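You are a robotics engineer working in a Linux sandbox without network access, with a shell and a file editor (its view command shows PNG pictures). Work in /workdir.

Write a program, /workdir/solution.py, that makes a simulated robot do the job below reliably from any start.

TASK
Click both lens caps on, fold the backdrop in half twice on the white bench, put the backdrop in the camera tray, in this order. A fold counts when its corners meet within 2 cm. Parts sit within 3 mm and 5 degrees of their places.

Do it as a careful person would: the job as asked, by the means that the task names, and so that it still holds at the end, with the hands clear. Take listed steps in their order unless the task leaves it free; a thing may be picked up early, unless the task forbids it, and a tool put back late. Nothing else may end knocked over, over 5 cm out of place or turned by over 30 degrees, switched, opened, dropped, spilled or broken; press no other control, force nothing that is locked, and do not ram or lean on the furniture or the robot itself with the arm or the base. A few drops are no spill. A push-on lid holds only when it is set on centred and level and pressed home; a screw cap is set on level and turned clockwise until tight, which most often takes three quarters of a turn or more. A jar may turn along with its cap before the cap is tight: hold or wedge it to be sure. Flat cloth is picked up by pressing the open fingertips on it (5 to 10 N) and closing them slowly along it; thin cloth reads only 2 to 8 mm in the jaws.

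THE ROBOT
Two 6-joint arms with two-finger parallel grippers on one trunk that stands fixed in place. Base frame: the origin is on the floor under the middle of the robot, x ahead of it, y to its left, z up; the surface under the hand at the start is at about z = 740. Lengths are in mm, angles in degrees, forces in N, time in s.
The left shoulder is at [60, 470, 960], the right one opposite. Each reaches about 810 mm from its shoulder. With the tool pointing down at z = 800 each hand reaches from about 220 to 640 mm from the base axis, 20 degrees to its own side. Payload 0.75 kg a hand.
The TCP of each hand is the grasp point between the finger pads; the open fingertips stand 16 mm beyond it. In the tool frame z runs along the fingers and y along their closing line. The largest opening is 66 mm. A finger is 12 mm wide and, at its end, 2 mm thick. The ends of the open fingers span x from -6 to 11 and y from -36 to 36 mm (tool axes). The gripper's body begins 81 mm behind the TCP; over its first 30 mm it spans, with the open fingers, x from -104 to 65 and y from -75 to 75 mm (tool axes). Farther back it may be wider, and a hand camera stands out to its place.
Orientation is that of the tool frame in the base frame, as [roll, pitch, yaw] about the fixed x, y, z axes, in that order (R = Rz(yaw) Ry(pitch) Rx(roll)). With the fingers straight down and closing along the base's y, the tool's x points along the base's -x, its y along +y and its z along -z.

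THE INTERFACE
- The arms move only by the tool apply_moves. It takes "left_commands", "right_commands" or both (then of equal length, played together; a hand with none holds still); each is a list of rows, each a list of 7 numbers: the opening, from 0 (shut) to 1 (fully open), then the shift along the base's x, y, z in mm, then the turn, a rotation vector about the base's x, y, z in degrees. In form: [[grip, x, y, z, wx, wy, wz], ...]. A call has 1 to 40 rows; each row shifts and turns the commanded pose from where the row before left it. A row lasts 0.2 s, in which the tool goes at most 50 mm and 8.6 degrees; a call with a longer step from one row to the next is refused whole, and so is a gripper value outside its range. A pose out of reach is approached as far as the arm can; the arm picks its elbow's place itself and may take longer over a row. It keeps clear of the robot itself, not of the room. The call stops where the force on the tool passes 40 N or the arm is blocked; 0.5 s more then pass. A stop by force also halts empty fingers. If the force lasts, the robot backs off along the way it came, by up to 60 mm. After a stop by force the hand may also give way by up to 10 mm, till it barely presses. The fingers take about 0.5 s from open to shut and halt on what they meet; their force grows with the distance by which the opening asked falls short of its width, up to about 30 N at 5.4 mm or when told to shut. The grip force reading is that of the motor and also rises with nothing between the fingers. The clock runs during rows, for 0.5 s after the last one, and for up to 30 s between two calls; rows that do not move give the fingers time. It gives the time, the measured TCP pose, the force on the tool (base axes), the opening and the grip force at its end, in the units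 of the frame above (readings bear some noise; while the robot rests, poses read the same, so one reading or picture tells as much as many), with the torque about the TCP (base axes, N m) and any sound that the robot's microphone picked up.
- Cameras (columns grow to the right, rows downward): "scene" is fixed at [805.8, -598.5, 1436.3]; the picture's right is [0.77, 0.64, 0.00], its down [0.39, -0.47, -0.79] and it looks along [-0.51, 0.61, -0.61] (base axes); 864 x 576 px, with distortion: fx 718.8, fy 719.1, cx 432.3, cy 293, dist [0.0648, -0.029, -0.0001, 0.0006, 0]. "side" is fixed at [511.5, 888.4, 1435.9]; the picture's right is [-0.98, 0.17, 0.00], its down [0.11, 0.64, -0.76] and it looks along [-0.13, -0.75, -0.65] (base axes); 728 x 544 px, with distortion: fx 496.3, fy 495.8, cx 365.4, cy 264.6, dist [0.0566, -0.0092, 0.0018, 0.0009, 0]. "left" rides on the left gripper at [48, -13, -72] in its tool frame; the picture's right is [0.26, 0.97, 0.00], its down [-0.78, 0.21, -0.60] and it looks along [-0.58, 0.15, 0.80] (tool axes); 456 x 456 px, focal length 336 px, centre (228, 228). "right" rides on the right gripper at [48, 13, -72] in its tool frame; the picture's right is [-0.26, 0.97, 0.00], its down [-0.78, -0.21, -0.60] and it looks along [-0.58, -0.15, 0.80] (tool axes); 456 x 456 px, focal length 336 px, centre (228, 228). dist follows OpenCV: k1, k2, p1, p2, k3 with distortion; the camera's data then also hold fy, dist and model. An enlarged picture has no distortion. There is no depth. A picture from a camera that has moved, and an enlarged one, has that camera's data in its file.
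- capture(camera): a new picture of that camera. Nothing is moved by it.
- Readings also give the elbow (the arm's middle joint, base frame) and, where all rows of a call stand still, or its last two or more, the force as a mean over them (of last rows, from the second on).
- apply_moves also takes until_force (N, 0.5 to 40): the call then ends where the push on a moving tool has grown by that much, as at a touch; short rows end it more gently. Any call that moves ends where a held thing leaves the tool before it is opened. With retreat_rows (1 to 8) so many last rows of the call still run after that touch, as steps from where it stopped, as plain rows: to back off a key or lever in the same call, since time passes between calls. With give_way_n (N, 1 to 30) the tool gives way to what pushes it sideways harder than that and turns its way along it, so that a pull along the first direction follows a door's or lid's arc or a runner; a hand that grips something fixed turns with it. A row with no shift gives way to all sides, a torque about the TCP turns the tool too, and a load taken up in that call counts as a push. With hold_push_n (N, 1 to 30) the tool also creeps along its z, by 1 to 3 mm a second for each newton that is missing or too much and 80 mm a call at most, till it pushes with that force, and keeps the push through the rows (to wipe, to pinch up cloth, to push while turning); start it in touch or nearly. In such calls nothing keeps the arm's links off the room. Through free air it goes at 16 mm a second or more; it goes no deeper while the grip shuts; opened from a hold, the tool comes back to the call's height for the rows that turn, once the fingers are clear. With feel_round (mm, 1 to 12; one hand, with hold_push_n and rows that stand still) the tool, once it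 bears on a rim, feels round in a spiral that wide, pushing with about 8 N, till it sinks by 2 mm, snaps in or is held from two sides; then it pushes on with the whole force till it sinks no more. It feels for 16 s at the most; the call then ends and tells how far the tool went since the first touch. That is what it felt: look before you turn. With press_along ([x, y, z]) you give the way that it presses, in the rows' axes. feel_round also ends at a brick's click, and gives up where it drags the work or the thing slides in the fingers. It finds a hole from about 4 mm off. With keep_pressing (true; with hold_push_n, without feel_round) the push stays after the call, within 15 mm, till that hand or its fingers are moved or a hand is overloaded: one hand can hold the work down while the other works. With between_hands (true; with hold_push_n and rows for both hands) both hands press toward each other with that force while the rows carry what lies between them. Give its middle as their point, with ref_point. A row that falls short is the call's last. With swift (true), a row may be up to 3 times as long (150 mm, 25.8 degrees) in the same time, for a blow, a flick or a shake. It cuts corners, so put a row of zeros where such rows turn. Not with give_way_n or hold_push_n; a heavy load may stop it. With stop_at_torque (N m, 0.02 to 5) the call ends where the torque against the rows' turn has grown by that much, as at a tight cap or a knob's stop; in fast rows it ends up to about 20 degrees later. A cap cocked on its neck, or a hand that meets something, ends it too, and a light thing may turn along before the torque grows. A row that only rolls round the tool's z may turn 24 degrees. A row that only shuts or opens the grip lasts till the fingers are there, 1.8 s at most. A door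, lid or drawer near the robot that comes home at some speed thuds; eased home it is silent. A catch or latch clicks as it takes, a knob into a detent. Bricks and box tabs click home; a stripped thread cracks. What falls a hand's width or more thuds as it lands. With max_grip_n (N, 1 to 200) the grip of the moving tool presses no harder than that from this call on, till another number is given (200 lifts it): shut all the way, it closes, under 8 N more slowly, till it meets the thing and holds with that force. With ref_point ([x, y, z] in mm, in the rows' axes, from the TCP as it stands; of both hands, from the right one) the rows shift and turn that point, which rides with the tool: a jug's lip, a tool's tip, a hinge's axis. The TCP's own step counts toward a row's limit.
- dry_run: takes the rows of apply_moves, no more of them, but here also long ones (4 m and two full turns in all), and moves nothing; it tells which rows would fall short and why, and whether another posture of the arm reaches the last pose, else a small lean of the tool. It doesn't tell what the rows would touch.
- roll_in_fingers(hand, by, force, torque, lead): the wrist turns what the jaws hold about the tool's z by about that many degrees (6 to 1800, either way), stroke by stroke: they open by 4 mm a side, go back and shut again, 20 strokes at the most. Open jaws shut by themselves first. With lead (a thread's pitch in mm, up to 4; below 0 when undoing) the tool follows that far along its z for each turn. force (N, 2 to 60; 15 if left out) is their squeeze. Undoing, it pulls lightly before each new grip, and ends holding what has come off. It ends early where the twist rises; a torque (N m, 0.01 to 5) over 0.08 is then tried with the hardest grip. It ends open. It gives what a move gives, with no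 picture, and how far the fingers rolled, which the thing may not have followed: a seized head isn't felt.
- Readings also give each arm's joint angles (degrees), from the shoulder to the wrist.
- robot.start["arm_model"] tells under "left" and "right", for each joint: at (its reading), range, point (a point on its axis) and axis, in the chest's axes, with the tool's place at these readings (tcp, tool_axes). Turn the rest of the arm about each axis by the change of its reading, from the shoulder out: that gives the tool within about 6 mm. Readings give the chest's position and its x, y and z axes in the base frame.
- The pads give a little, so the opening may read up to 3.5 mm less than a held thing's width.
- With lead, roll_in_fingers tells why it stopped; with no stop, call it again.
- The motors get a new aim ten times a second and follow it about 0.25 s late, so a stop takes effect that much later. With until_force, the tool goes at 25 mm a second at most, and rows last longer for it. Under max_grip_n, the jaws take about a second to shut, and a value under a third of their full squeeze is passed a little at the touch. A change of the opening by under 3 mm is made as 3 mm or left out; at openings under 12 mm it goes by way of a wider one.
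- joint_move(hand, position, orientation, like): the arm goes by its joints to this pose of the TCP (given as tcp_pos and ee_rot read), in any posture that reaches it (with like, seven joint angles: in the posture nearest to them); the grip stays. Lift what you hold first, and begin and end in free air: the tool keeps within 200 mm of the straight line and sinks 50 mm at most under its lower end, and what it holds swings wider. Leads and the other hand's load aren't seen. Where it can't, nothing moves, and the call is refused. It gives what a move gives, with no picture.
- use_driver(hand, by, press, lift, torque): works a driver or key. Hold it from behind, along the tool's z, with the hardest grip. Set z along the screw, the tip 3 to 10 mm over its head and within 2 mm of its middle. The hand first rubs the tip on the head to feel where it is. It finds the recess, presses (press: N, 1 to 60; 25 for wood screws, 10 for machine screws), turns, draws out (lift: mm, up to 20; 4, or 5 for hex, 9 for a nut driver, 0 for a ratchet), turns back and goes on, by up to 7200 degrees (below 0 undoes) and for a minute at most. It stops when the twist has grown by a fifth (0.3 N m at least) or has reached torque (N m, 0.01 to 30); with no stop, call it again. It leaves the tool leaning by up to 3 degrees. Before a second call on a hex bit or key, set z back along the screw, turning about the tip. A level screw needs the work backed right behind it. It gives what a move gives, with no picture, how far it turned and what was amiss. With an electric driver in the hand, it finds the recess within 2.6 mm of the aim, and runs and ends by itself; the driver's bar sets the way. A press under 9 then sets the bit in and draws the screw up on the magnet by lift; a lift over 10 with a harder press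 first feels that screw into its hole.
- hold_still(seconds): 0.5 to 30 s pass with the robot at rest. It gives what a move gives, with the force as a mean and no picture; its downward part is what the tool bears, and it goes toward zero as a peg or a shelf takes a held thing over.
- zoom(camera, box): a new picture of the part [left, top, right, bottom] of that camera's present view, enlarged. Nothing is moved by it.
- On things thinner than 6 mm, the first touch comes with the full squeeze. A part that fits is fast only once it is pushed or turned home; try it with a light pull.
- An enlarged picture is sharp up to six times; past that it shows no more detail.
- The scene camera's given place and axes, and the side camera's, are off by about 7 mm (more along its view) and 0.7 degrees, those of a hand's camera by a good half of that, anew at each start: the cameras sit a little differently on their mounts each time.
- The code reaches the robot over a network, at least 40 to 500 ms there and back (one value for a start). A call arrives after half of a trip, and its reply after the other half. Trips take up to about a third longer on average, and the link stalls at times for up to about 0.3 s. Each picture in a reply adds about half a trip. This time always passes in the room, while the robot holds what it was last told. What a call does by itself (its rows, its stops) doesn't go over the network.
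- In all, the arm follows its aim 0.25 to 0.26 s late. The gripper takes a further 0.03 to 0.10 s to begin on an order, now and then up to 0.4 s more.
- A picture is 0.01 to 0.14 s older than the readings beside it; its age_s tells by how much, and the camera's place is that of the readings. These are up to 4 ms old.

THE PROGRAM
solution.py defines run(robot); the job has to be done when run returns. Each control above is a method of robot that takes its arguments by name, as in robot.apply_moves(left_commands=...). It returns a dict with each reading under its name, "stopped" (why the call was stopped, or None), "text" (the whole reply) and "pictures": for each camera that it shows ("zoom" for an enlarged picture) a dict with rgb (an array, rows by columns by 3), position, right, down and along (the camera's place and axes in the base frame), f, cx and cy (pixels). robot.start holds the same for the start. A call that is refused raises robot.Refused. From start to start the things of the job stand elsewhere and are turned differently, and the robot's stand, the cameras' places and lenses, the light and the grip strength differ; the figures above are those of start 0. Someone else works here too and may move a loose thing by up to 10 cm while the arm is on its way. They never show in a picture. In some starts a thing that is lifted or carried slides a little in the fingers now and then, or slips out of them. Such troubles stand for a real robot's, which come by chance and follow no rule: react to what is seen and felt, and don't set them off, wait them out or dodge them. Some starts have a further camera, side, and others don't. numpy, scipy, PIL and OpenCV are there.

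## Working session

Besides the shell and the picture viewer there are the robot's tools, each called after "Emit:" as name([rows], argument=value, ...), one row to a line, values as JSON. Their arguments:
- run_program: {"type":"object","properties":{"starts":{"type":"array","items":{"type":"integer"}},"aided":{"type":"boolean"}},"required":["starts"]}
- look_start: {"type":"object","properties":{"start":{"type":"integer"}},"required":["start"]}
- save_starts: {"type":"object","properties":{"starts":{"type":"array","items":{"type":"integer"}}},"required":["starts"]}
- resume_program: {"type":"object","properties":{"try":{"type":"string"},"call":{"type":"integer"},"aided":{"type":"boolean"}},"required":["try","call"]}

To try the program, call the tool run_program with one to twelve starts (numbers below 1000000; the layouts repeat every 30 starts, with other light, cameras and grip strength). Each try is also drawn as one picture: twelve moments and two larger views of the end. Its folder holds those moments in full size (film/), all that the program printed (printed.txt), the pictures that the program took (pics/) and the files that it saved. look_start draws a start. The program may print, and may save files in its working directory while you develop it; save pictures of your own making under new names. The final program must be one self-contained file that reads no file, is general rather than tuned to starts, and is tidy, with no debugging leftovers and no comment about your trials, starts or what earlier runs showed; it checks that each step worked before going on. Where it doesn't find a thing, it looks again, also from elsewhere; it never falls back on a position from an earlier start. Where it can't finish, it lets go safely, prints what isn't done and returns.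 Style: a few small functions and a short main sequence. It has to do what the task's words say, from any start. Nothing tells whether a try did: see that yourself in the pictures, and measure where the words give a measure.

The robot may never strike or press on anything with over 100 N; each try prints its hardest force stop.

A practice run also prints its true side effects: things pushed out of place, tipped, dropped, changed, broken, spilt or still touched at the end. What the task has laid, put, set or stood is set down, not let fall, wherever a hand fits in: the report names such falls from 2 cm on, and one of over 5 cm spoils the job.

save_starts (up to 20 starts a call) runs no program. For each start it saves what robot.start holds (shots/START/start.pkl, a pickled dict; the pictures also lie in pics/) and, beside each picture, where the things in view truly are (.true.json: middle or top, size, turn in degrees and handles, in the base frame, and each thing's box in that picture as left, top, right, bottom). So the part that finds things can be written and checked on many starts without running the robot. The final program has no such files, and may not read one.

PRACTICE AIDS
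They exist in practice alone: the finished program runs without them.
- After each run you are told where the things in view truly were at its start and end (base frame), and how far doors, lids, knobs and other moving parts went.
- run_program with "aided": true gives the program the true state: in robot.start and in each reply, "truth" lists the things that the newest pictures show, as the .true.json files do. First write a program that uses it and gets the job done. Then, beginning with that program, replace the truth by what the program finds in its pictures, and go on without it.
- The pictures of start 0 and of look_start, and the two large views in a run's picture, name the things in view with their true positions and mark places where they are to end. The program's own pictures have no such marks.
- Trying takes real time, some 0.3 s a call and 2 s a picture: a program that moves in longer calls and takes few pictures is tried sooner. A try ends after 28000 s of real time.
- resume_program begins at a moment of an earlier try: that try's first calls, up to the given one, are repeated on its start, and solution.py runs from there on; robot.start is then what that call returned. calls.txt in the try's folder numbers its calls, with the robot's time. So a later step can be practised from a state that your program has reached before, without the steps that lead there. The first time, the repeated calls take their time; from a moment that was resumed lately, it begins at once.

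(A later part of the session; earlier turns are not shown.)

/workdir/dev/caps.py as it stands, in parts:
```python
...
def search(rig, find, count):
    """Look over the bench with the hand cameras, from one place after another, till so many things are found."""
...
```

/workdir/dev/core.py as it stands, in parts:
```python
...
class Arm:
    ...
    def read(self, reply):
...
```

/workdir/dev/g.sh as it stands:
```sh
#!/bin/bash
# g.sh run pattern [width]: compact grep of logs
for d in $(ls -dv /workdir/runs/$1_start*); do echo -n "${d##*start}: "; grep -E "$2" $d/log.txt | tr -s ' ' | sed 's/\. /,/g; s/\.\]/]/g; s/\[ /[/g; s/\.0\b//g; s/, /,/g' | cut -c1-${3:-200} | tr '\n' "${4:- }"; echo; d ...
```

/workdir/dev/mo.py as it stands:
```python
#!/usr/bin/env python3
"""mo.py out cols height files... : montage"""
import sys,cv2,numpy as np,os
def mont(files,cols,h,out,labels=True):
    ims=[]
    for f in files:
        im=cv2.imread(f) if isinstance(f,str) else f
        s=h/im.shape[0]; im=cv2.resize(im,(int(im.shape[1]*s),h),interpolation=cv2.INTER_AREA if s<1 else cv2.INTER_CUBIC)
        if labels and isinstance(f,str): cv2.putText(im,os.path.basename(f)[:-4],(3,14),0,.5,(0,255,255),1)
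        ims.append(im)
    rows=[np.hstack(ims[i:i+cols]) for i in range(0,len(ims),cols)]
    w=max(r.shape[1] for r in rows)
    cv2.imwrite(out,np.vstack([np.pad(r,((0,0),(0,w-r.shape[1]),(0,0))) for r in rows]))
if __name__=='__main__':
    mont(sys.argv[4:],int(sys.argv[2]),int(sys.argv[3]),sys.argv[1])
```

Emit:
run_program(starts=[2,7,10,13,17,20,4,18,32,37,40,43], aided=true)

```text
start 2: the program ran to its end; ended at 146 s after 103 calls; force stops 0; side effects: none; picture: runs/035_start2/film.png
truly, at the start (base frame, mm): lens cap middle [368.0, -241.0, 747.0], turned -97.0 degrees; lens cap middle [296.0, -319.0, 747.0], turned -55.0 degrees; backdrop middle [495.0, 29.0, 751.0], its own corners [[350.0, 154.0, 741.0], [403.0, -125.0, 741.0], [639.0, -96.0, 741.0], [592.0, 188.0, 741.0]], 53% lying open; white bench top [595.0, 470.0, 740.0], turned -90.0 degrees; backdrop tray top [465.0, 405.0, 744.0], turned -90.0 degrees; camera tray middle [465.0, 405.0, 757.0], turned -90.0 degrees
truly, at the end (base frame, mm): lens cap middle [368.0, -241.0, 747.0], turned -97.0 degrees; lens cap middle [296.0, -319.0, 747.0], turned -55.0 degrees; backdrop middle [455.0, 398.0, 752.0], its own corners [[339.0, 347.0, 757.0], [359.0, 344.0, 745.0], [352.0, 348.0, 746.0], [341.0, 349.0, 747.0]], 25% lying open; white bench top [595.0, 470.0, 740.0], turned -90.0 degrees; backdrop tray top [465.0, 405.0, 744.0], turned -90.0 degrees; camera tray middle [465.0, 405.0, 757.0], turned -90.0 degrees; stack tube middle [525.0, 610.0, 790.0], turned -90.0 degrees; test slug middle [395.0, 640.0, 752.0], turned -90.0 degrees; tube bridge middle [515.0, 710.0, 763.0], turned -95.0 degrees; test slug middle [375.0, 720.0, 752.0], turned -90.0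 degrees; clamp nut middle [355.0, 820.0, 755.0], turned -90.0 degrees; filter bowl middle [575.0, -630.0, 790.0], turned -90.0 degrees; clamp nut middle [355.0, 890.0, 755.0], turned -90.0 degrees

start 7: the program ran to its end; ended at 177 s after 103 calls; force stops 0; side effects: none; picture: runs/035_start7/film.png
truly, at the start (base frame, mm): lens cap middle [380.0, -228.0, 747.0], turned -55.0 degrees; lens cap middle [288.0, -302.0, 747.0], turned -90.0 degrees; backdrop middle [495.0, 29.0, 751.0], its own corners [[350.0, 154.0, 741.0], [403.0, -125.0, 741.0], [639.0, -96.0, 741.0], [592.0, 188.0, 741.0]], 53% lying open; white bench top [595.0, 470.0, 740.0], turned -90.0 degrees; backdrop tray top [465.0, 405.0, 744.0], turned -90.0 degrees; camera tray middle [465.0, 405.0, 757.0], turned -90.0 degrees
truly, at the end (base frame, mm): lens cap middle [380.0, -228.0, 747.0], turned -55.0 degrees; lens cap middle [288.0, -302.0, 747.0], turned -90.0 degrees; backdrop middle [482.0, 393.0, 750.0], its own corners [[374.0, 329.0, 746.0], [378.0, 342.0, 746.0], [370.0, 347.0, 746.0], [377.0, 330.0, 745.0]], 27% lying open; white bench top [595.0, 470.0, 740.0], turned -90.0 degrees; backdrop tray top [465.0, 405.0, 744.0], turned -90.0 degrees; camera tray middle [465.0, 405.0, 757.0], turned -90.0 degrees; stack tube middle [525.0, 610.0, 790.0], turned -90.0 degrees; test slug middle [395.0, 640.0, 752.0], turned -90.0 degrees; tube bridge middle [515.0, 710.0, 763.0], turned -95.0 degrees; test slug middle [375.0, 720.0, 752.0], turned -90.0 degrees; clamp nut middle [355.0, 820.0, 755.0], turned -90.0 degrees; filter bowl middle [575.0, -630.0, 790.0], turned -90.0 degrees

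start 10: the program ran to its end; ended at 190 s after 103 calls; force stops 0; side effects: none; picture: runs/035_start10/film.png
truly, at the start (base frame, mm): lens cap middle [332.0, -256.0, 747.0], turned -95.0 degrees; lens cap middle [372.0, -370.0, 747.0], turned -89.0 degrees; backdrop middle [495.0, 29.0, 751.0], its own corners [[350.0, 154.0, 741.0], [403.0, -125.0, 741.0], [639.0, -96.0, 741.0], [592.0, 188.0, 741.0]], 53% lying open; white bench top [595.0, 470.0, 740.0], turned -90.0 degrees; backdrop tray top [465.0, 405.0, 744.0], turned -90.0 degrees
truly, at the end (base frame, mm): lens cap middle [332.0, -256.0, 747.0], turned -95.0 degrees; lens cap middle [372.0, -370.0, 747.0], turned -89.0 degrees; backdrop middle [463.0, 412.0, 750.0], its own corners [[360.0, 343.0, 747.0], [365.0, 351.0, 746.0], [356.0, 360.0, 746.0], [361.0, 339.0, 745.0]], 27% lying open; white bench top [595.0, 470.0, 740.0], turned -90.0 degrees; backdrop tray top [465.0, 405.0, 744.0], turned -90.0 degrees; camera tray middle [465.0, 405.0, 757.0], turned -90.0 degrees; stack tube middle [525.0, 610.0, 790.0], turned -90.0 degrees; test slug middle [395.0, 640.0, 752.0], turned -90.0 degrees; tube bridge middle [515.0, 710.0, 763.0], turned -95.0 degrees; test slug middle [375.0, 720.0, 752.0], turned -90.0 degrees; clamp nut middle [355.0, 820.0, 755.0], turned -90.0 degrees; filter bowl middle [575.0, -630.0, 790.0], turned -90.0 degrees; clamp nut middle [355.0, 890.0, 755.0], turned -90.0 degrees

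start 13: the program ran to its end; ended at 149 s after 109 calls; force stops 0; side effects: none; picture: runs/035_start13/film.png
truly, at the start (base frame, mm): lens cap middle [357.0, -236.0, 747.0], turned -69.0 degrees; lens cap middle [336.0, -313.0, 747.0], turned -108.0 degrees; backdrop middle [495.0, 29.0, 751.0], its own corners [[350.0, 154.0, 741.0], [403.0, -125.0, 741.0], [639.0, -96.0, 741.0], [592.0, 188.0, 741.0]], 53% lying open; white bench top [595.0, 470.0, 740.0], turned -90.0 degrees; backdrop tray top [465.0, 405.0, 744.0], turned -90.0 degrees; camera tray middle [465.0, 405.0, 757.0], turned -90.0 degrees
truly, at the end (base frame, mm): lens cap middle [357.0, -236.0, 747.0], turned -69.0 degrees; lens cap middle [336.0, -313.0, 747.0], turned -108.0 degrees; backdrop middle [445.0, 329.0, 756.0], its own corners [[339.0, 352.0, 765.0], [498.0, 163.0, 744.0], [493.0, 159.0, 745.0], [340.0, 341.0, 745.0]], 36% lying open; white bench top [595.0, 470.0, 740.0], turned -90.0 degrees; backdrop tray top [465.0, 405.0, 744.0], turned -90.0 degrees; camera tray middle [465.0, 405.0, 757.0], turned -90.0 degrees; stack tube middle [525.0, 610.0, 790.0], turned -90.0 degrees; test slug middle [395.0, 640.0, 752.0], turned -90.0 degrees; test slug middle [375.0, 720.0, 752.0], turned -90.0 degrees; tube bridge middle [515.0, 710.0, 763.0], turned -95.0 degrees; clamp nut middle [355.0, 820.0, 755.0], turned -90.0 degrees; filter bowl middle [575.0, -630.0, 790.0], turned -90.0 degrees; clamp nut middle [355.0, 890.0, 755.0], turned -90.0 degrees

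start 17: the program ran to its end; ended at 179 s after 109 calls; force stops 0; side effects: none; picture: runs/035_start17/film.png
truly, at the start (base frame, mm): lens cap middle [319.0, -245.0, 747.0], turned -89.0 degrees; lens cap middle [333.0, -362.0, 747.0], turned -90.0 degrees; backdrop middle [495.0, 29.0, 751.0], its own corners [[350.0, 154.0, 741.0], [403.0, -125.0, 741.0], [639.0, -96.0, 741.0], [592.0, 188.0, 741.0]], 53% lying open; white bench top [595.0, 470.0, 740.0], turned -90.0 degrees; backdrop tray top [465.0, 405.0, 744.0], turned -90.0 degrees; camera tray middle [465.0, 405.0, 757.0], turned -90.0 degrees
truly, at the end (base frame, mm): lens cap middle [319.0, -245.0, 747.0], turned -89.0 degrees; lens cap middle [333.0, -362.0, 747.0], turned -90.0 degrees; backdrop middle [476.0, 330.0, 756.0], its own corners [[374.0, 347.0, 745.0], [542.0, 168.0, 745.0], [538.0, 164.0, 745.0], [398.0, 321.0, 745.0]], 35% lying open; white bench top [595.0, 470.0, 740.0], turned -90.0 degrees; backdrop tray top [465.0, 405.0, 744.0], turned -90.0 degrees; camera tray middle [465.0, 405.0, 757.0], turned -90.0 degrees; stack tube middle [525.0, 610.0, 790.0], turned -90.0 degrees; test slug middle [395.0, 640.0, 752.0], turned -90.0 degrees; tube bridge middle [515.0, 710.0, 763.0], turned -95.0 degrees; test slug middle [375.0, 720.0, 752.0], turned -90.0 degrees; clamp nut middle [355.0, 820.0, 755.0], turned -90.0 degrees; filter bowl middle [575.0, -630.0, 790.0], turned -90.0 degrees

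start 20: the program ran to its end; ended at 176 s after 109 calls; force stops 0; side effects: none; picture: runs/035_start20/film.png
truly, at the start (base frame, mm): lens cap middle [294.0, -271.0, 747.0], turned -56.0 degrees; lens cap middle [353.0, -358.0, 747.0], turned -69.0 degrees; backdrop middle [495.0, 29.0, 751.0], its own corners [[350.0, 154.0, 741.0], [403.0, -125.0, 741.0], [639.0, -96.0, 741.0], [592.0, 188.0, 741.0]], 53% lying open; white bench top [595.0, 470.0, 740.0], turned -90.0 degrees; backdrop tray top [465.0, 405.0, 744.0], turned -90.0 degrees
truly, at the end (base frame, mm): lens cap middle [294.0, -271.0, 747.0], turned -56.0 degrees; lens cap middle [353.0, -358.0, 747.0], turned -69.0 degrees; backdrop middle [462.0, 414.0, 754.0], its own corners [[355.0, 371.0, 747.0], [378.0, 335.0, 748.0], [365.0, 345.0, 746.0], [359.0, 358.0, 746.0]], 23% lying open; white bench top [595.0, 470.0, 740.0], turned -90.0 degrees; backdrop tray top [465.0, 405.0, 744.0], turned -90.0 degrees; camera tray middle [465.0, 405.0, 757.0], turned -90.0 degrees; stack tube middle [525.0, 610.0, 790.0], turned -90.0 degrees; test slug middle [395.0, 640.0, 752.0], turned -90.0 degrees; tube bridge middle [515.0, 710.0, 763.0], turned -95.0 degrees; test slug middle [375.0, 720.0, 752.0], turned -90.0 degrees; clamp nut middle [355.0, 820.0, 755.0], turned -90.0 degrees; filter bowl middle [575.0, -630.0, 790.0], turned -90.0 degrees; clamp nut middle [355.0, 890.0, 755.0], turned -90.0 degrees

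start 4: the program ran to its end; ended at 172 s after 109 calls; force stops 0; side effects: none; picture: runs/035_start4/film.png
truly, at the start (base frame, mm): lens cap middle [350.0, -252.0, 747.0], turned -69.0 degrees; lens cap middle [290.0, -349.0, 747.0], turned -94.0 degrees; backdrop middle [495.0, 29.0, 751.0], its own corners [[350.0, 154.0, 741.0], [403.0, -125.0, 741.0], [639.0, -96.0, 741.0], [592.0, 188.0, 741.0]], 53% lying open; white bench top [595.0, 470.0, 740.0], turned -90.0 degrees; backdrop tray top [465.0, 405.0, 744.0], turned -90.0 degrees; camera tray middle [465.0, 405.0, 757.0], turned -90.0 degrees
truly, at the end (base frame, mm): lens cap middle [350.0, -252.0, 747.0], turned -69.0 degrees; lens cap middle [290.0, -349.0, 747.0], turned -94.0 degrees; backdrop middle [465.0, 406.0, 750.0], its own corners [[348.0, 366.0, 747.0], [365.0, 351.0, 747.0], [357.0, 357.0, 747.0], [348.0, 365.0, 745.0]], 26% lying open; white bench top [595.0, 470.0, 740.0], turned -90.0 degrees; backdrop tray top [465.0, 405.0, 744.0], turned -90.0 degrees; camera tray middle [465.0, 405.0, 757.0], turned -90.0 degrees; stack tube middle [525.0, 610.0, 790.0], turned -90.0 degrees; test slug middle [395.0, 640.0, 752.0], turned -90.0 degrees; test slug middle [375.0, 720.0, 752.0], turned -90.0 degrees; tube bridge middle [515.0, 710.0, 763.0], turned -95.0 degrees; clamp nut middle [355.0, 820.0, 755.0], turned -90.0 degrees; clamp nut middle [355.0, 890.0, 755.0], turned -90.0 degrees

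start 18: the program ran to its end; ended at 165 s after 109 calls; force stops 0; side effects: none; picture: runs/035_start18/film.png
truly, at the start (base frame, mm): lens cap middle [309.0, -250.0, 747.0], turned -61.0 degrees; lens cap middle [469.0, -375.0, 747.0], turned -87.0 degrees; backdrop middle [495.0, 29.0, 751.0], its own corners [[350.0, 154.0, 741.0], [403.0, -125.0, 741.0], [639.0, -96.0, 741.0], [592.0, 188.0, 741.0]], 53% lying open; white bench top [595.0, 470.0, 740.0], turned -90.0 degrees; backdrop tray top [465.0, 405.0, 744.0], turned -90.0 degrees; camera tray middle [465.0, 405.0, 757.0], turned -90.0 degrees
truly, at the end (base frame, mm): lens cap middle [309.0, -250.0, 747.0], turned -61.0 degrees; lens cap middle [469.0, -375.0, 747.0], turned -87.0 degrees; backdrop middle [465.0, 399.0, 755.0], its own corners [[346.0, 354.0, 745.0], [409.0, 296.0, 749.0], [382.0, 329.0, 745.0], [362.0, 344.0, 745.0]], 26% lying open; white bench top [595.0, 470.0, 740.0], turned -90.0 degrees; backdrop tray top [465.0, 405.0, 744.0], turned -90.0 degrees; camera tray middle [465.0, 405.0, 757.0], turned -90.0 degrees; stack tube middle [525.0, 610.0, 790.0], turned -90.0 degrees; test slug middle [395.0, 640.0, 752.0], turned -90.0 degrees; tube bridge middle [515.0, 710.0, 763.0], turned -95.0 degrees; test slug middle [375.0, 720.0, 752.0], turned -90.0 degrees; clamp nut middle [355.0, 820.0, 755.0], turned -90.0 degrees; filter bowl middle [575.0, -630.0, 790.0], turned -90.0 degrees

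start 32: the program ran to its end; ended at 162 s after 109 calls; force stops 0; side effects: none; picture: runs/035_start32/film.png
truly, at the start (base frame, mm): lens cap middle [368.0, -241.0, 747.0], turned -97.0 degrees; lens cap middle [296.0, -319.0, 747.0], turned -55.0 degrees; backdrop middle [495.0, 29.0, 751.0], its own corners [[350.0, 154.0, 741.0], [403.0, -125.0, 741.0], [639.0, -96.0, 741.0], [592.0, 188.0, 741.0]], 53% lying open; white bench top [595.0, 470.0, 740.0], turned -90.0 degrees; backdrop tray top [465.0, 405.0, 744.0], turned -90.0 degrees; camera tray middle [465.0, 405.0, 757.0], turned -90.0 degrees
truly, at the end (base frame, mm): lens cap middle [368.0, -241.0, 747.0], turned -97.0 degrees; lens cap middle [296.0, -319.0, 747.0], turned -55.0 degrees; backdrop middle [465.0, 419.0, 751.0], its own corners [[359.0, 358.0, 746.0], [377.0, 343.0, 749.0], [363.0, 361.0, 745.0], [363.0, 354.0, 746.0]], 25% lying open; white bench top [595.0, 470.0, 740.0], turned -90.0 degrees; backdrop tray top [465.0, 405.0, 744.0], turned -90.0 degrees; camera tray middle [465.0, 405.0, 757.0], turned -90.0 degrees; stack tube middle [525.0, 610.0, 790.0], turned -90.0 degrees; test slug middle [395.0, 640.0, 752.0], turned -90.0 degrees; tube bridge middle [515.0, 710.0, 763.0], turned -95.0 degrees; test slug middle [375.0, 720.0, 752.0], turned -90.0 degrees; clamp nut middle [355.0, 820.0, 755.0], turned -90.0 degrees; filter bowl middle [575.0, -630.0, 790.0], turned -90.0 degrees; clamp nut middle [355.0, 890.0, 755.0], turned -90.0 degrees

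start 37: the program ran to its end; ended at 163 s after 120 calls; force stops 0; side effects: none; picture: runs/035_start37/film.png
truly, at the start (base frame, mm): lens cap middle [380.0, -228.0, 747.0], turned -55.0 degrees; lens cap middle [288.0, -302.0, 747.0], turned -90.0 degrees; backdrop middle [495.0, 29.0, 751.0], its own corners [[350.0, 154.0, 741.0], [403.0, -125.0, 741.0], [639.0, -96.0, 741.0], [592.0, 188.0, 741.0]], 53% lying open; white bench top [595.0, 470.0, 740.0], turned -90.0 degrees; backdrop tray top [465.0, 405.0, 744.0], turned -90.0 degrees; camera tray middle [465.0, 405.0, 757.0], turned -90.0 degrees
truly, at the end (base frame, mm): lens cap middle [380.0, -228.0, 747.0], turned -55.0 degrees; lens cap middle [288.0, -302.0, 747.0], turned -90.0 degrees; backdrop middle [467.0, -86.0, 745.0], its own corners [[480.0, -220.0, 741.0], [546.0, -176.0, 743.0], [543.0, -181.0, 744.0], [490.0, -210.0, 741.0]], 30% lying open; white bench top [595.0, 470.0, 740.0], turned -90.0 degrees; backdrop tray top [465.0, 405.0, 744.0], turned -90.0 degrees; camera tray middle [465.0, 405.0, 757.0], turned -90.0 degrees; filter bowl middle [575.0, -630.0, 790.0], turned -90.0 degrees

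start 40: the program ran to its end; ended at 176 s after 120 calls; force stops 0; side effects: none; picture: runs/035_start40/film.png
truly, at the start (base frame, mm): lens cap middle [332.0, -256.0, 747.0], turned -95.0 degrees; lens cap middle [372.0, -370.0, 747.0], turned -89.0 degrees; backdrop middle [495.0, 29.0, 751.0], its own corners [[350.0, 154.0, 741.0], [403.0, -125.0, 741.0], [639.0, -96.0, 741.0], [592.0, 188.0, 741.0]], 53% lying open; white bench top [595.0, 470.0, 740.0], turned -90.0 degrees; backdrop tray top [465.0, 405.0, 744.0], turned -90.0 degrees
truly, at the end (base frame, mm): lens cap middle [332.0, -256.0, 747.0], turned -95.0 degrees; lens cap middle [372.0, -370.0, 747.0], turned -89.0 degrees; backdrop middle [459.0, 399.0, 755.0], its own corners [[358.0, 333.0, 747.0], [374.0, 337.0, 746.0], [367.0, 346.0, 746.0], [363.0, 341.0, 747.0]], 23% lying open; white bench top [595.0, 470.0, 740.0], turned -90.0 degrees; backdrop tray top [465.0, 405.0, 744.0], turned -90.0 degrees; camera tray middle [465.0, 405.0, 757.0], turned -90.0 degrees; stack tube middle [525.0, 610.0, 790.0], turned -90.0 degrees; test slug middle [395.0, 640.0, 752.0], turned -90.0 degrees; tube bridge middle [515.0, 710.0, 763.0], turned -95.0 degrees; test slug middle [375.0, 720.0, 752.0], turned -90.0 degrees; clamp nut middle [355.0, 820.0, 755.0], turned -90.0 degrees; filter bowl middle [575.0, -630.0, 790.0], turned -90.0 degrees; clamp nut middle [355.0, 890.0, 755.0], turned -90.0 degrees

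start 43: the program ran to its end; ended at 180 s after 120 calls; force stops 0; side effects: none; picture: runs/035_start43/film.png
truly, at the start (base frame, mm): lens cap middle [357.0, -236.0, 747.0], turned -69.0 degrees; lens cap middle [336.0, -313.0, 747.0], turned -108.0 degrees; backdrop middle [495.0, 29.0, 751.0], its own corners [[350.0, 154.0, 741.0], [403.0, -125.0, 741.0], [639.0, -96.0, 741.0], [592.0, 188.0, 741.0]], 53% lying open; white bench top [595.0, 470.0, 740.0], turned -90.0 degrees; backdrop tray top [465.0, 405.0, 744.0], turned -90.0 degrees; camera tray middle [465.0, 405.0, 757.0], turned -90.0 degrees
truly, at the end (base frame, mm): lens cap middle [357.0, -236.0, 747.0], turned -69.0 degrees; lens cap middle [336.0, -313.0, 747.0], turned -108.0 degrees; backdrop middle [460.0, 417.0, 754.0], its own corners [[351.0, 359.0, 747.0], [373.0, 346.0, 747.0], [366.0, 355.0, 747.0], [357.0, 359.0, 746.0]], 25% lying open; white bench top [595.0, 470.0, 740.0], turned -90.0 degrees; backdrop tray top [465.0, 405.0, 744.0], turned -90.0 degrees; camera tray middle [465.0, 405.0, 757.0], turned -90.0 degrees; stack tube middle [525.0, 610.0, 790.0], turned -90.0 degrees; test slug middle [395.0, 640.0, 752.0], turned -90.0 degrees; tube bridge middle [515.0, 710.0, 763.0], turned -95.0 degrees; test slug middle [375.0, 720.0, 752.0], turned -90.0 degrees; clamp nut middle [355.0, 820.0, 755.0], turned -90.0 degrees; filter bowl middle [575.0, -630.0, 790.0], turned -90.0 degrees
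```

```bash
cd /workdir; dev/g.sh 035 '^PAIR (lay0|deep)|^REP (way|step|pulled|folded|shut|end)|^STEP|RETRY|TROUBLE' 150 | sed 's/REP //g'; python3 dev/mo.py /tmp/m.png 8 240 $(for s in 2 7 10 13 17 20 4 18 32 37 40 43; do ls runs/035_start$s/s0*_sc.png; done)
```

```text
2: PAIR lay0 [-0.6 6,-2,] [-1.3 2.9 -2,] [2.4,2.4] way 38 [[21,8],[0,1],[0,-1],[32,18]] STEP -35 -30 step0 26 [[-8,-23],[0,2],[0,-2],[1,-14]] folded 26 [[-9,-23],[0,2],[0,-2],[0,-14]] shut 27 [[-7,-24],[0,3],[0,-3],[1,-13]] end 24 [[-1,-16],[2,4],[-2,-4],[-3,-14]] 
4: PAIR lay0 [-2.4 3.8 -2,] [-2.4 3.8 -2,] [2.5,3] way 32 [[21,2],[0,3],[0,-3],[31,6]] STEP -26.6 -5.9 step0 12 [[2,-6],[0,2],[0,-2],[11,-3]] pulled 19 [[-11,-13],[0,2],[0,-2],[-6,-11]] folded 21 [[-13,-14],[1,2],[-1,-2],[-9,-12]] shut 21 [[-9,-16],[0,3],[0,-3],[-6,-14]] end 23 [[-12,-13],[3,4],[-3,-4],[-11,-13]] 
7: PAIR lay0 [-2.7 6.8 -2,] [0.5 5.1 -1,] [2.5,2.5] way 38 [[24,11],[1,3],[-1,-3],[31,17]] STEP -28 -18.3 step0 15 [[6,-1],[0,3],[0,-3],[13,5]] folded 15 [[6,-1],[1,3],[-1,-3],[13,4]] shut 17 [[8,0],[0,3],[0,-3],[13,7]] end 18 [[16,0],[3,4],[-3,-4],[14,3]] 
10: PAIR lay0 [-1.5 4.9 -2,] [-1.4 3.9 -2,] [2.3,2.3] way 42 [[27,13],[0,2],[0,-2],[37,16]] STEP -32.2 -17 step0 18 [[7,0],[0,2],[0,-2],[17,3]] folded 17 [[6,1],[0,2],[0,-2],[16,4]] shut 17 [[7,3],[0,2],[0,-2],[15,6]] end 22 [[12,-1],[4,4],[-4,-4],[16,0]] 
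13: PAIR lay0 [-0.6 6,-2,] [-0.4 4,-2,] [2.5,2.2] way 35 [[19,7],[1,4],[-1,-4],[29,15]] STEP -35 -30 step0 31 [[-14,-23],[1,4],[-1,-4],[-3,-18]] pulled 27 [[-12,-21],[2,3],[-2,-3],[-9,-17]] folded 29 [[-13,-22],[2,3],[-2,-3],[-10,-15]] shut 30 [[-5,-26],[0,4],[0,-4],[-5,-20]] end 248 [[-191,-156],[-2,2],[2,-2],[-180,-156]] 
17: PAIR lay0 [-1.5 4.9 -2,] [1.4 6.2 -2,] [2.3,2.3] way 46 [[28,10],[1,3],[-1,-3],[39,20]] STEP -35 -30 step0 19 [[7,-9],[1,3],[-1,-3],[18,-1]] pulled 44 [[-27,-30],[1,4],[-1,-4],[-16,-23]] folded 43 [[-27,-29],[1,3],[-1,-3],[-15,-24]] shut 44 [[-15,-38],[0,4],[0,-4],[-5,-27]] end 246 [[-181,-166],[-2,2],[2,-2],[-155,-142]] 
18: PAIR lay0 [-0.5 5,-2,] [0.5 5.1 -2,] [2.3,2.3] way 40 [[22,5],[1,3],[-1,-3],[34,17]] STEP -35 -30 step0 19 [[-2,-15],[1,3],[-1,-3],[10,-4]] pulled 34 [[-18,-26],[1,3],[-1,-3],[-10,-14]] folded 35 [[-20,-26],[1,3],[-1,-3],[-11,-14]] shut 36 [[-11,-31],[0,3],[0,-3],[-7,-17]] end 86 [[-42,-50],[16,13],[-16,-13],[-32,-34]] 
20: PAIR lay0 [-1.7 6.9 -2,] [-1.5 4.9 -2,] [2.4,2.4] way 37 [[16,-1],[0,2],[0,-2],[35,11]] STEP -30.7 -12.1 step0 18 [[4,-6],[0,3],[0,-3],[17,4]] pulled 31 [[-24,-16],[0,3],[0,-3],[-10,-7]] folded 31 [[-24,-16],[0,3],[0,-3],[-11,-9]] shut 28 [[-21,-17],[0,3],[0,-3],[-10,-10]] end 43 [[-31,-16],[5,6],[-5,-6],[-18,-12]] 
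32: PAIR lay0 [1.6 4.2 -2,] [-1.4 3.9 -1,] [2.3,2.3] way 35 [[20,7],[0,2],[0,-2],[32,13]] STEP -27.6 -15.2 step0 17 [[7,-1],[0,2],[0,-2],[17,3]] pulled 10 [[7,-3],[0,3],[0,-3],[10,0]] folded 10 [[-1,-7],[0,2],[0,-2],[6,-2]] shut 10 [[1,-7],[0,2],[0,-2],[6,-1]] end 24 [[-6,-11],[9,7],[-9,-7],[-2,-7]] 
37: PAIR lay0 [-1.9 8.8 -2,] [-0.3 3,-2,] [2.5,2.5] way 34 [[24,-1],[0,2],[0,-2],[30,11]] STEP -35 -30 step0 21 [[-1,-19],[1,2],[-1,-2],[7,-7]] pulled 76 [[-54,-51],[1,3],[-1,-3],[-46,-39]] folded 77 [[-54,-51],[1,3],[-1,-3],[-46,-39]] shut 77 [[-36,-65],[0,3],[0,-3],[-32,-51]] end 79 [[41,-64],[-2,2],[2,-2],[31,-54]] 
40: PAIR lay0 [-0.7 7,-2,] [1.8 2.2 0,] [2.2,2.2] way 32 [[20,-3],[1,1],[-1,-1],[30,5]] STEP -23.9 -7.1 step0 16 [[5,-7],[1,1],[-1,-1],[15,-1]] pulled 10 [[7,-6],[2,1],[-2,-1],[7,-1]] folded 10 [[4,-8],[1,1],[-1,-1],[5,-3]] shut 10 [[8,-6],[1,1],[-1,-1],[6,-1]] end 17 [[8,-12],[4,3],[-4,-3],[0,-8]] 
43: PAIR lay0 [-2.6 5.8 -2,] [-1.2 1.9 -2,] [2.2,2.5] way 39 [[23,3],[0,2],[0,-2],[35,15]] STEP -35 -30 step0 26 [[-5,-24],[0,1],[0,-1],[4,-12]] pulled 20 [[-4,-19],[0,1],[0,-1],[-2,-12]] folded 23 [[-6,-21],[0,1],[0,-1],[-2,-12]] shut 23 [[-2,-22],[0,2],[0,-2],[1,-13]] end 26 [[-9,-18],[4,3],[-4,-3],[-8,-12]] 
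```

View /tmp/m.png

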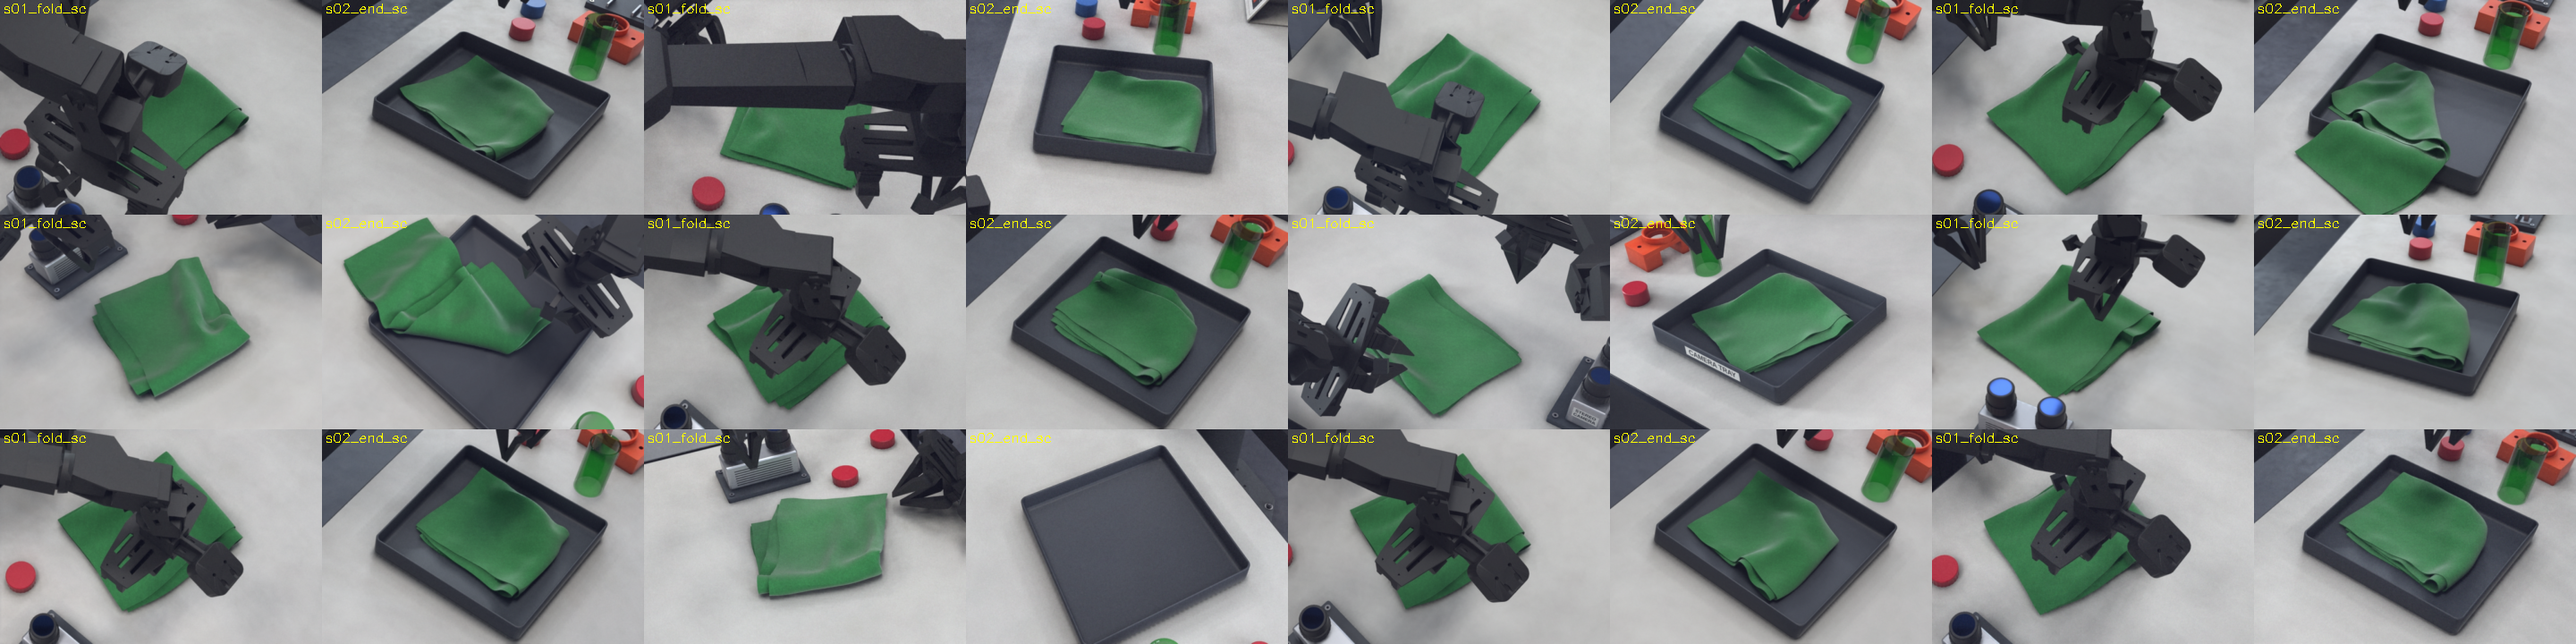

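```bash
cd /workdir
dev/g.sh 035 ' pin | shut +l.*w[0-9]{1,2}\.' 200 | sed 's/z\[[^]]*\]//g; s/lag\[[^]]*\]//g' | awk '{print substr($0,1,4), substr($0, index($0,"pin"), 45), $NF}'; python3 dev/mo.py /tmp/m.png 6 300 runs/035_start{2,13,17,7,10}/upper0.png runs/035_start2/lower.png runs/035_start{20,32,40,10}/s02*.png runs/035_start32/film/1[01]*
```

```text
2:   2:  65.8 shut l p[459,195,741.6]   F[-1.6 1.5 w3.2
4:   pin r p[539.4 -138.6 749.1]   F[-8.6 -5.2 3.1 w3.5
7:   7:  81.2 shut l p[460,197.1 741.9]   F[-0.2 0 w3.5
10:  10:  88.4 shut l p[464,198.6 740.1]   F[3.3 - w7
13:  pin r p[535.8 -142.5 748.7]   F[-5.7 -3.6 3.3 w2.1
17:  pin r p[537.5 -147.4 750.9]   F[4.7 1.6 4.4]  w2.3
18:  pin r p[534.5 -150.1 747.4]   F[-11.2 -7.9 2. w7.8
20:  pin r p[532,-146.4 749.9]   F[-1.5 -0.8 3.2]  w6.2
32:  pin r p[535.5 -146.5 749,]   F[6.4 4.6 2.5] w w5.5
37:  pin r p[535.2 -142.6 750.2]   F[1.2 1.3 2.5]  w0
40:  pin r p[530.7 -141.9 746.9]   F[-14.1 -9.9 5, w4.7
43:  pin r p[530.6 -142.2 747.8]   F[-1.3 -1.7 3.7 w8.4
```

View /tmp/m.png

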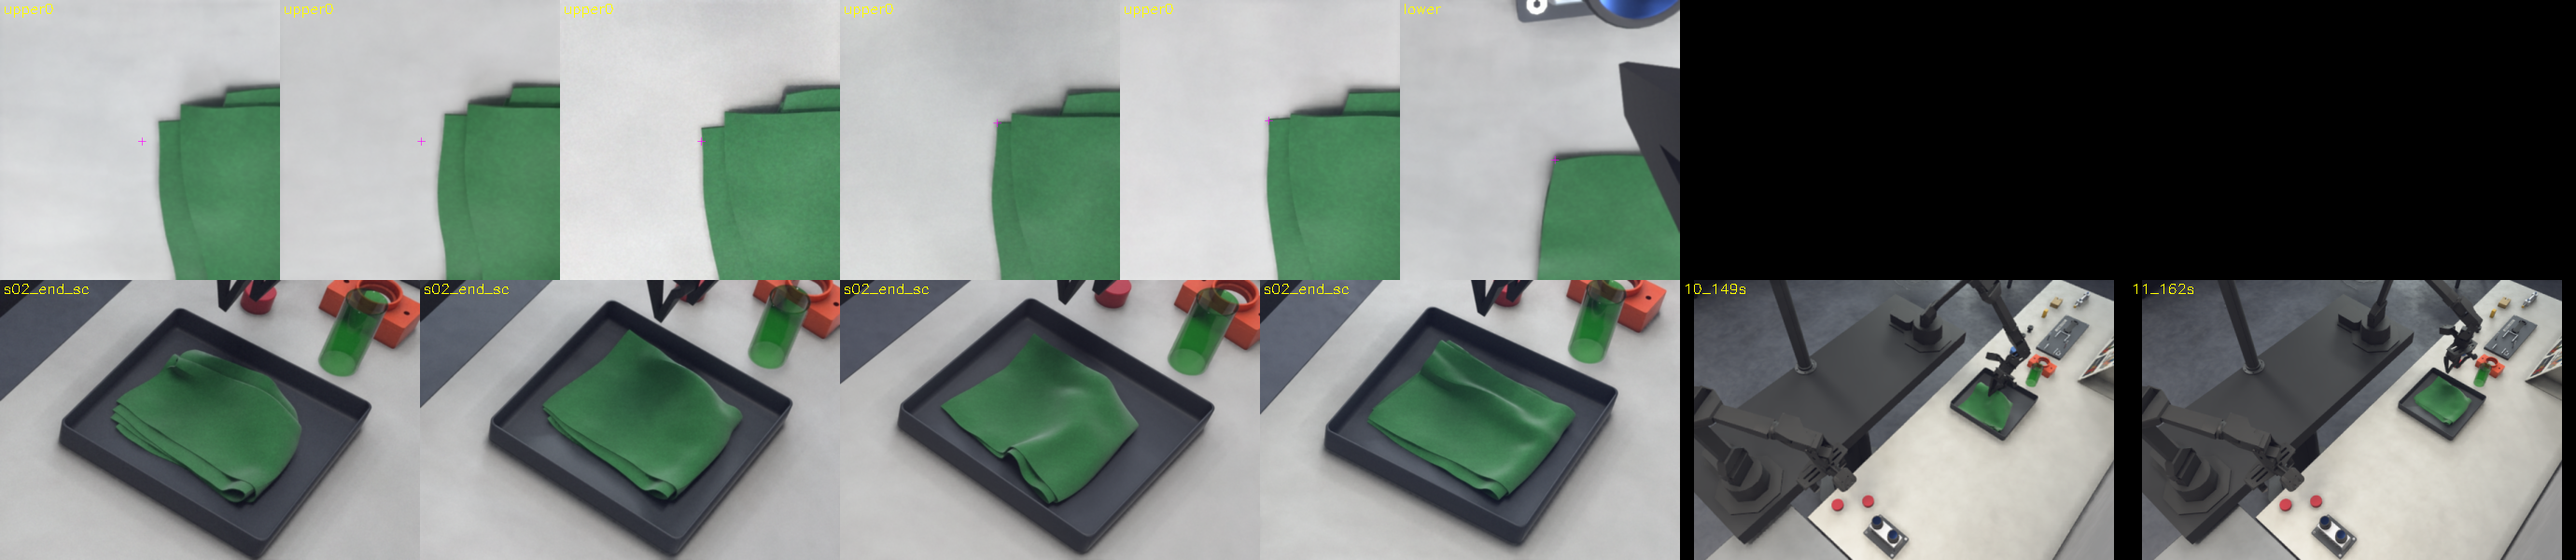

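```bash
cd /workdir && python3 - <<'E'
import re,numpy as np,json
for s in [2,7,10,13,17,20,4,18,32,37,40,43]:
    L=open(f'/workdir/runs/035_start{s}/log.txt').read().split('\n')
    def T(tag):
        i=[k for k,l in enumerate(L) if l.startswith(tag)][0]
        return np.array(json.loads(re.search(r'\[\[.*?\]\]',L[i-1]).group(0)))
    a,b,c,d=T('PAIR lay0'),T('REP way'),T('REP step0'),T('REP folded')
    st=[l for l in L if ' step ' in l][0]
    print(s,'lower: to way',(b-a)[1,:2],'step',(c-b)[1,:2],'c3',(c-b)[3,:2],[l for l in L if l.startswith('STEP')][0][5:],re.search(r'p\[.*?\]',st).group(0),re.search(r'lag\[.*?\]',st).group(0))
E
```

```text
2 lower: to way [-4  5] step [0 0] c3 [-35 -29] -35 -30 p[ 408.7 -142.3  767.4] lag[-0.6  4.8 -1.3]
7 lower: to way [-3  4] step [-1  0] c3 [-20 -10] -28.0 -18.3 p[ 421.4 -139.4  758.1] lag[  5.8   9.  -16.8]
10 lower: to way [-5  8] step [-1  0] c3 [-23 -10] -32.2 -17.0 p[ 418.1 -128.6  761.5] lag[  6.    8.8 -11.1]
13 lower: to way [-4  5] step [0 0] c3 [-35 -29] -35 -30 p[ 406.5 -144.5  764.3] lag[-1.4  6.6 -7.4]
17 lower: to way [-6  4] step [0 0] c3 [-24 -19] -35 -30 p[ 420.  -142.3  763.1] lag[ 10.8   9.4 -12.9]
20 lower: to way [-7  4] step [0 1] c3 [-19  -5] -30.7 -12.1 p[ 421.7 -131.1  763.4] lag[ 6.5  4.7 -3.8]
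4 lower: to way [-2  2] step [-1  0] c3 [-22  -6] -26.6 -5.9 p[ 419.1 -124.7  759.6] lag[  0.2  10.3 -16.7]
18 lower: to way [-6  5] step [-1  0] c3 [-27 -19] -35 -30 p[ 415.5 -142.9  759.6] lag[  5.4   8.2 -16. ]
32 lower: to way [-4  6] step [-1  0] c3 [-17  -8] -27.6 -15.2 p[ 423.9 -135.3  766.4] lag[ 7.6  5.3 -0.8]
37 lower: to way [-5  6] step [-1 -1] c3 [-27 -17] -35 -30 p[ 414.2 -142.8  759.8] lag[  6.8   9.6 -16.5]
40 lower: to way [-5  7] step [0 0] c3 [-16  -5] -23.9 -7.1 p[ 424.5 -129.8  763.2] lag[ 3.6  6.5 -9.5]
43 lower: to way [-6  5] step [-1  0] c3 [-34 -24] -35 -30 p[ 404.7 -147.9  765. ] lag[-2.2  3.7 -4.6]
```

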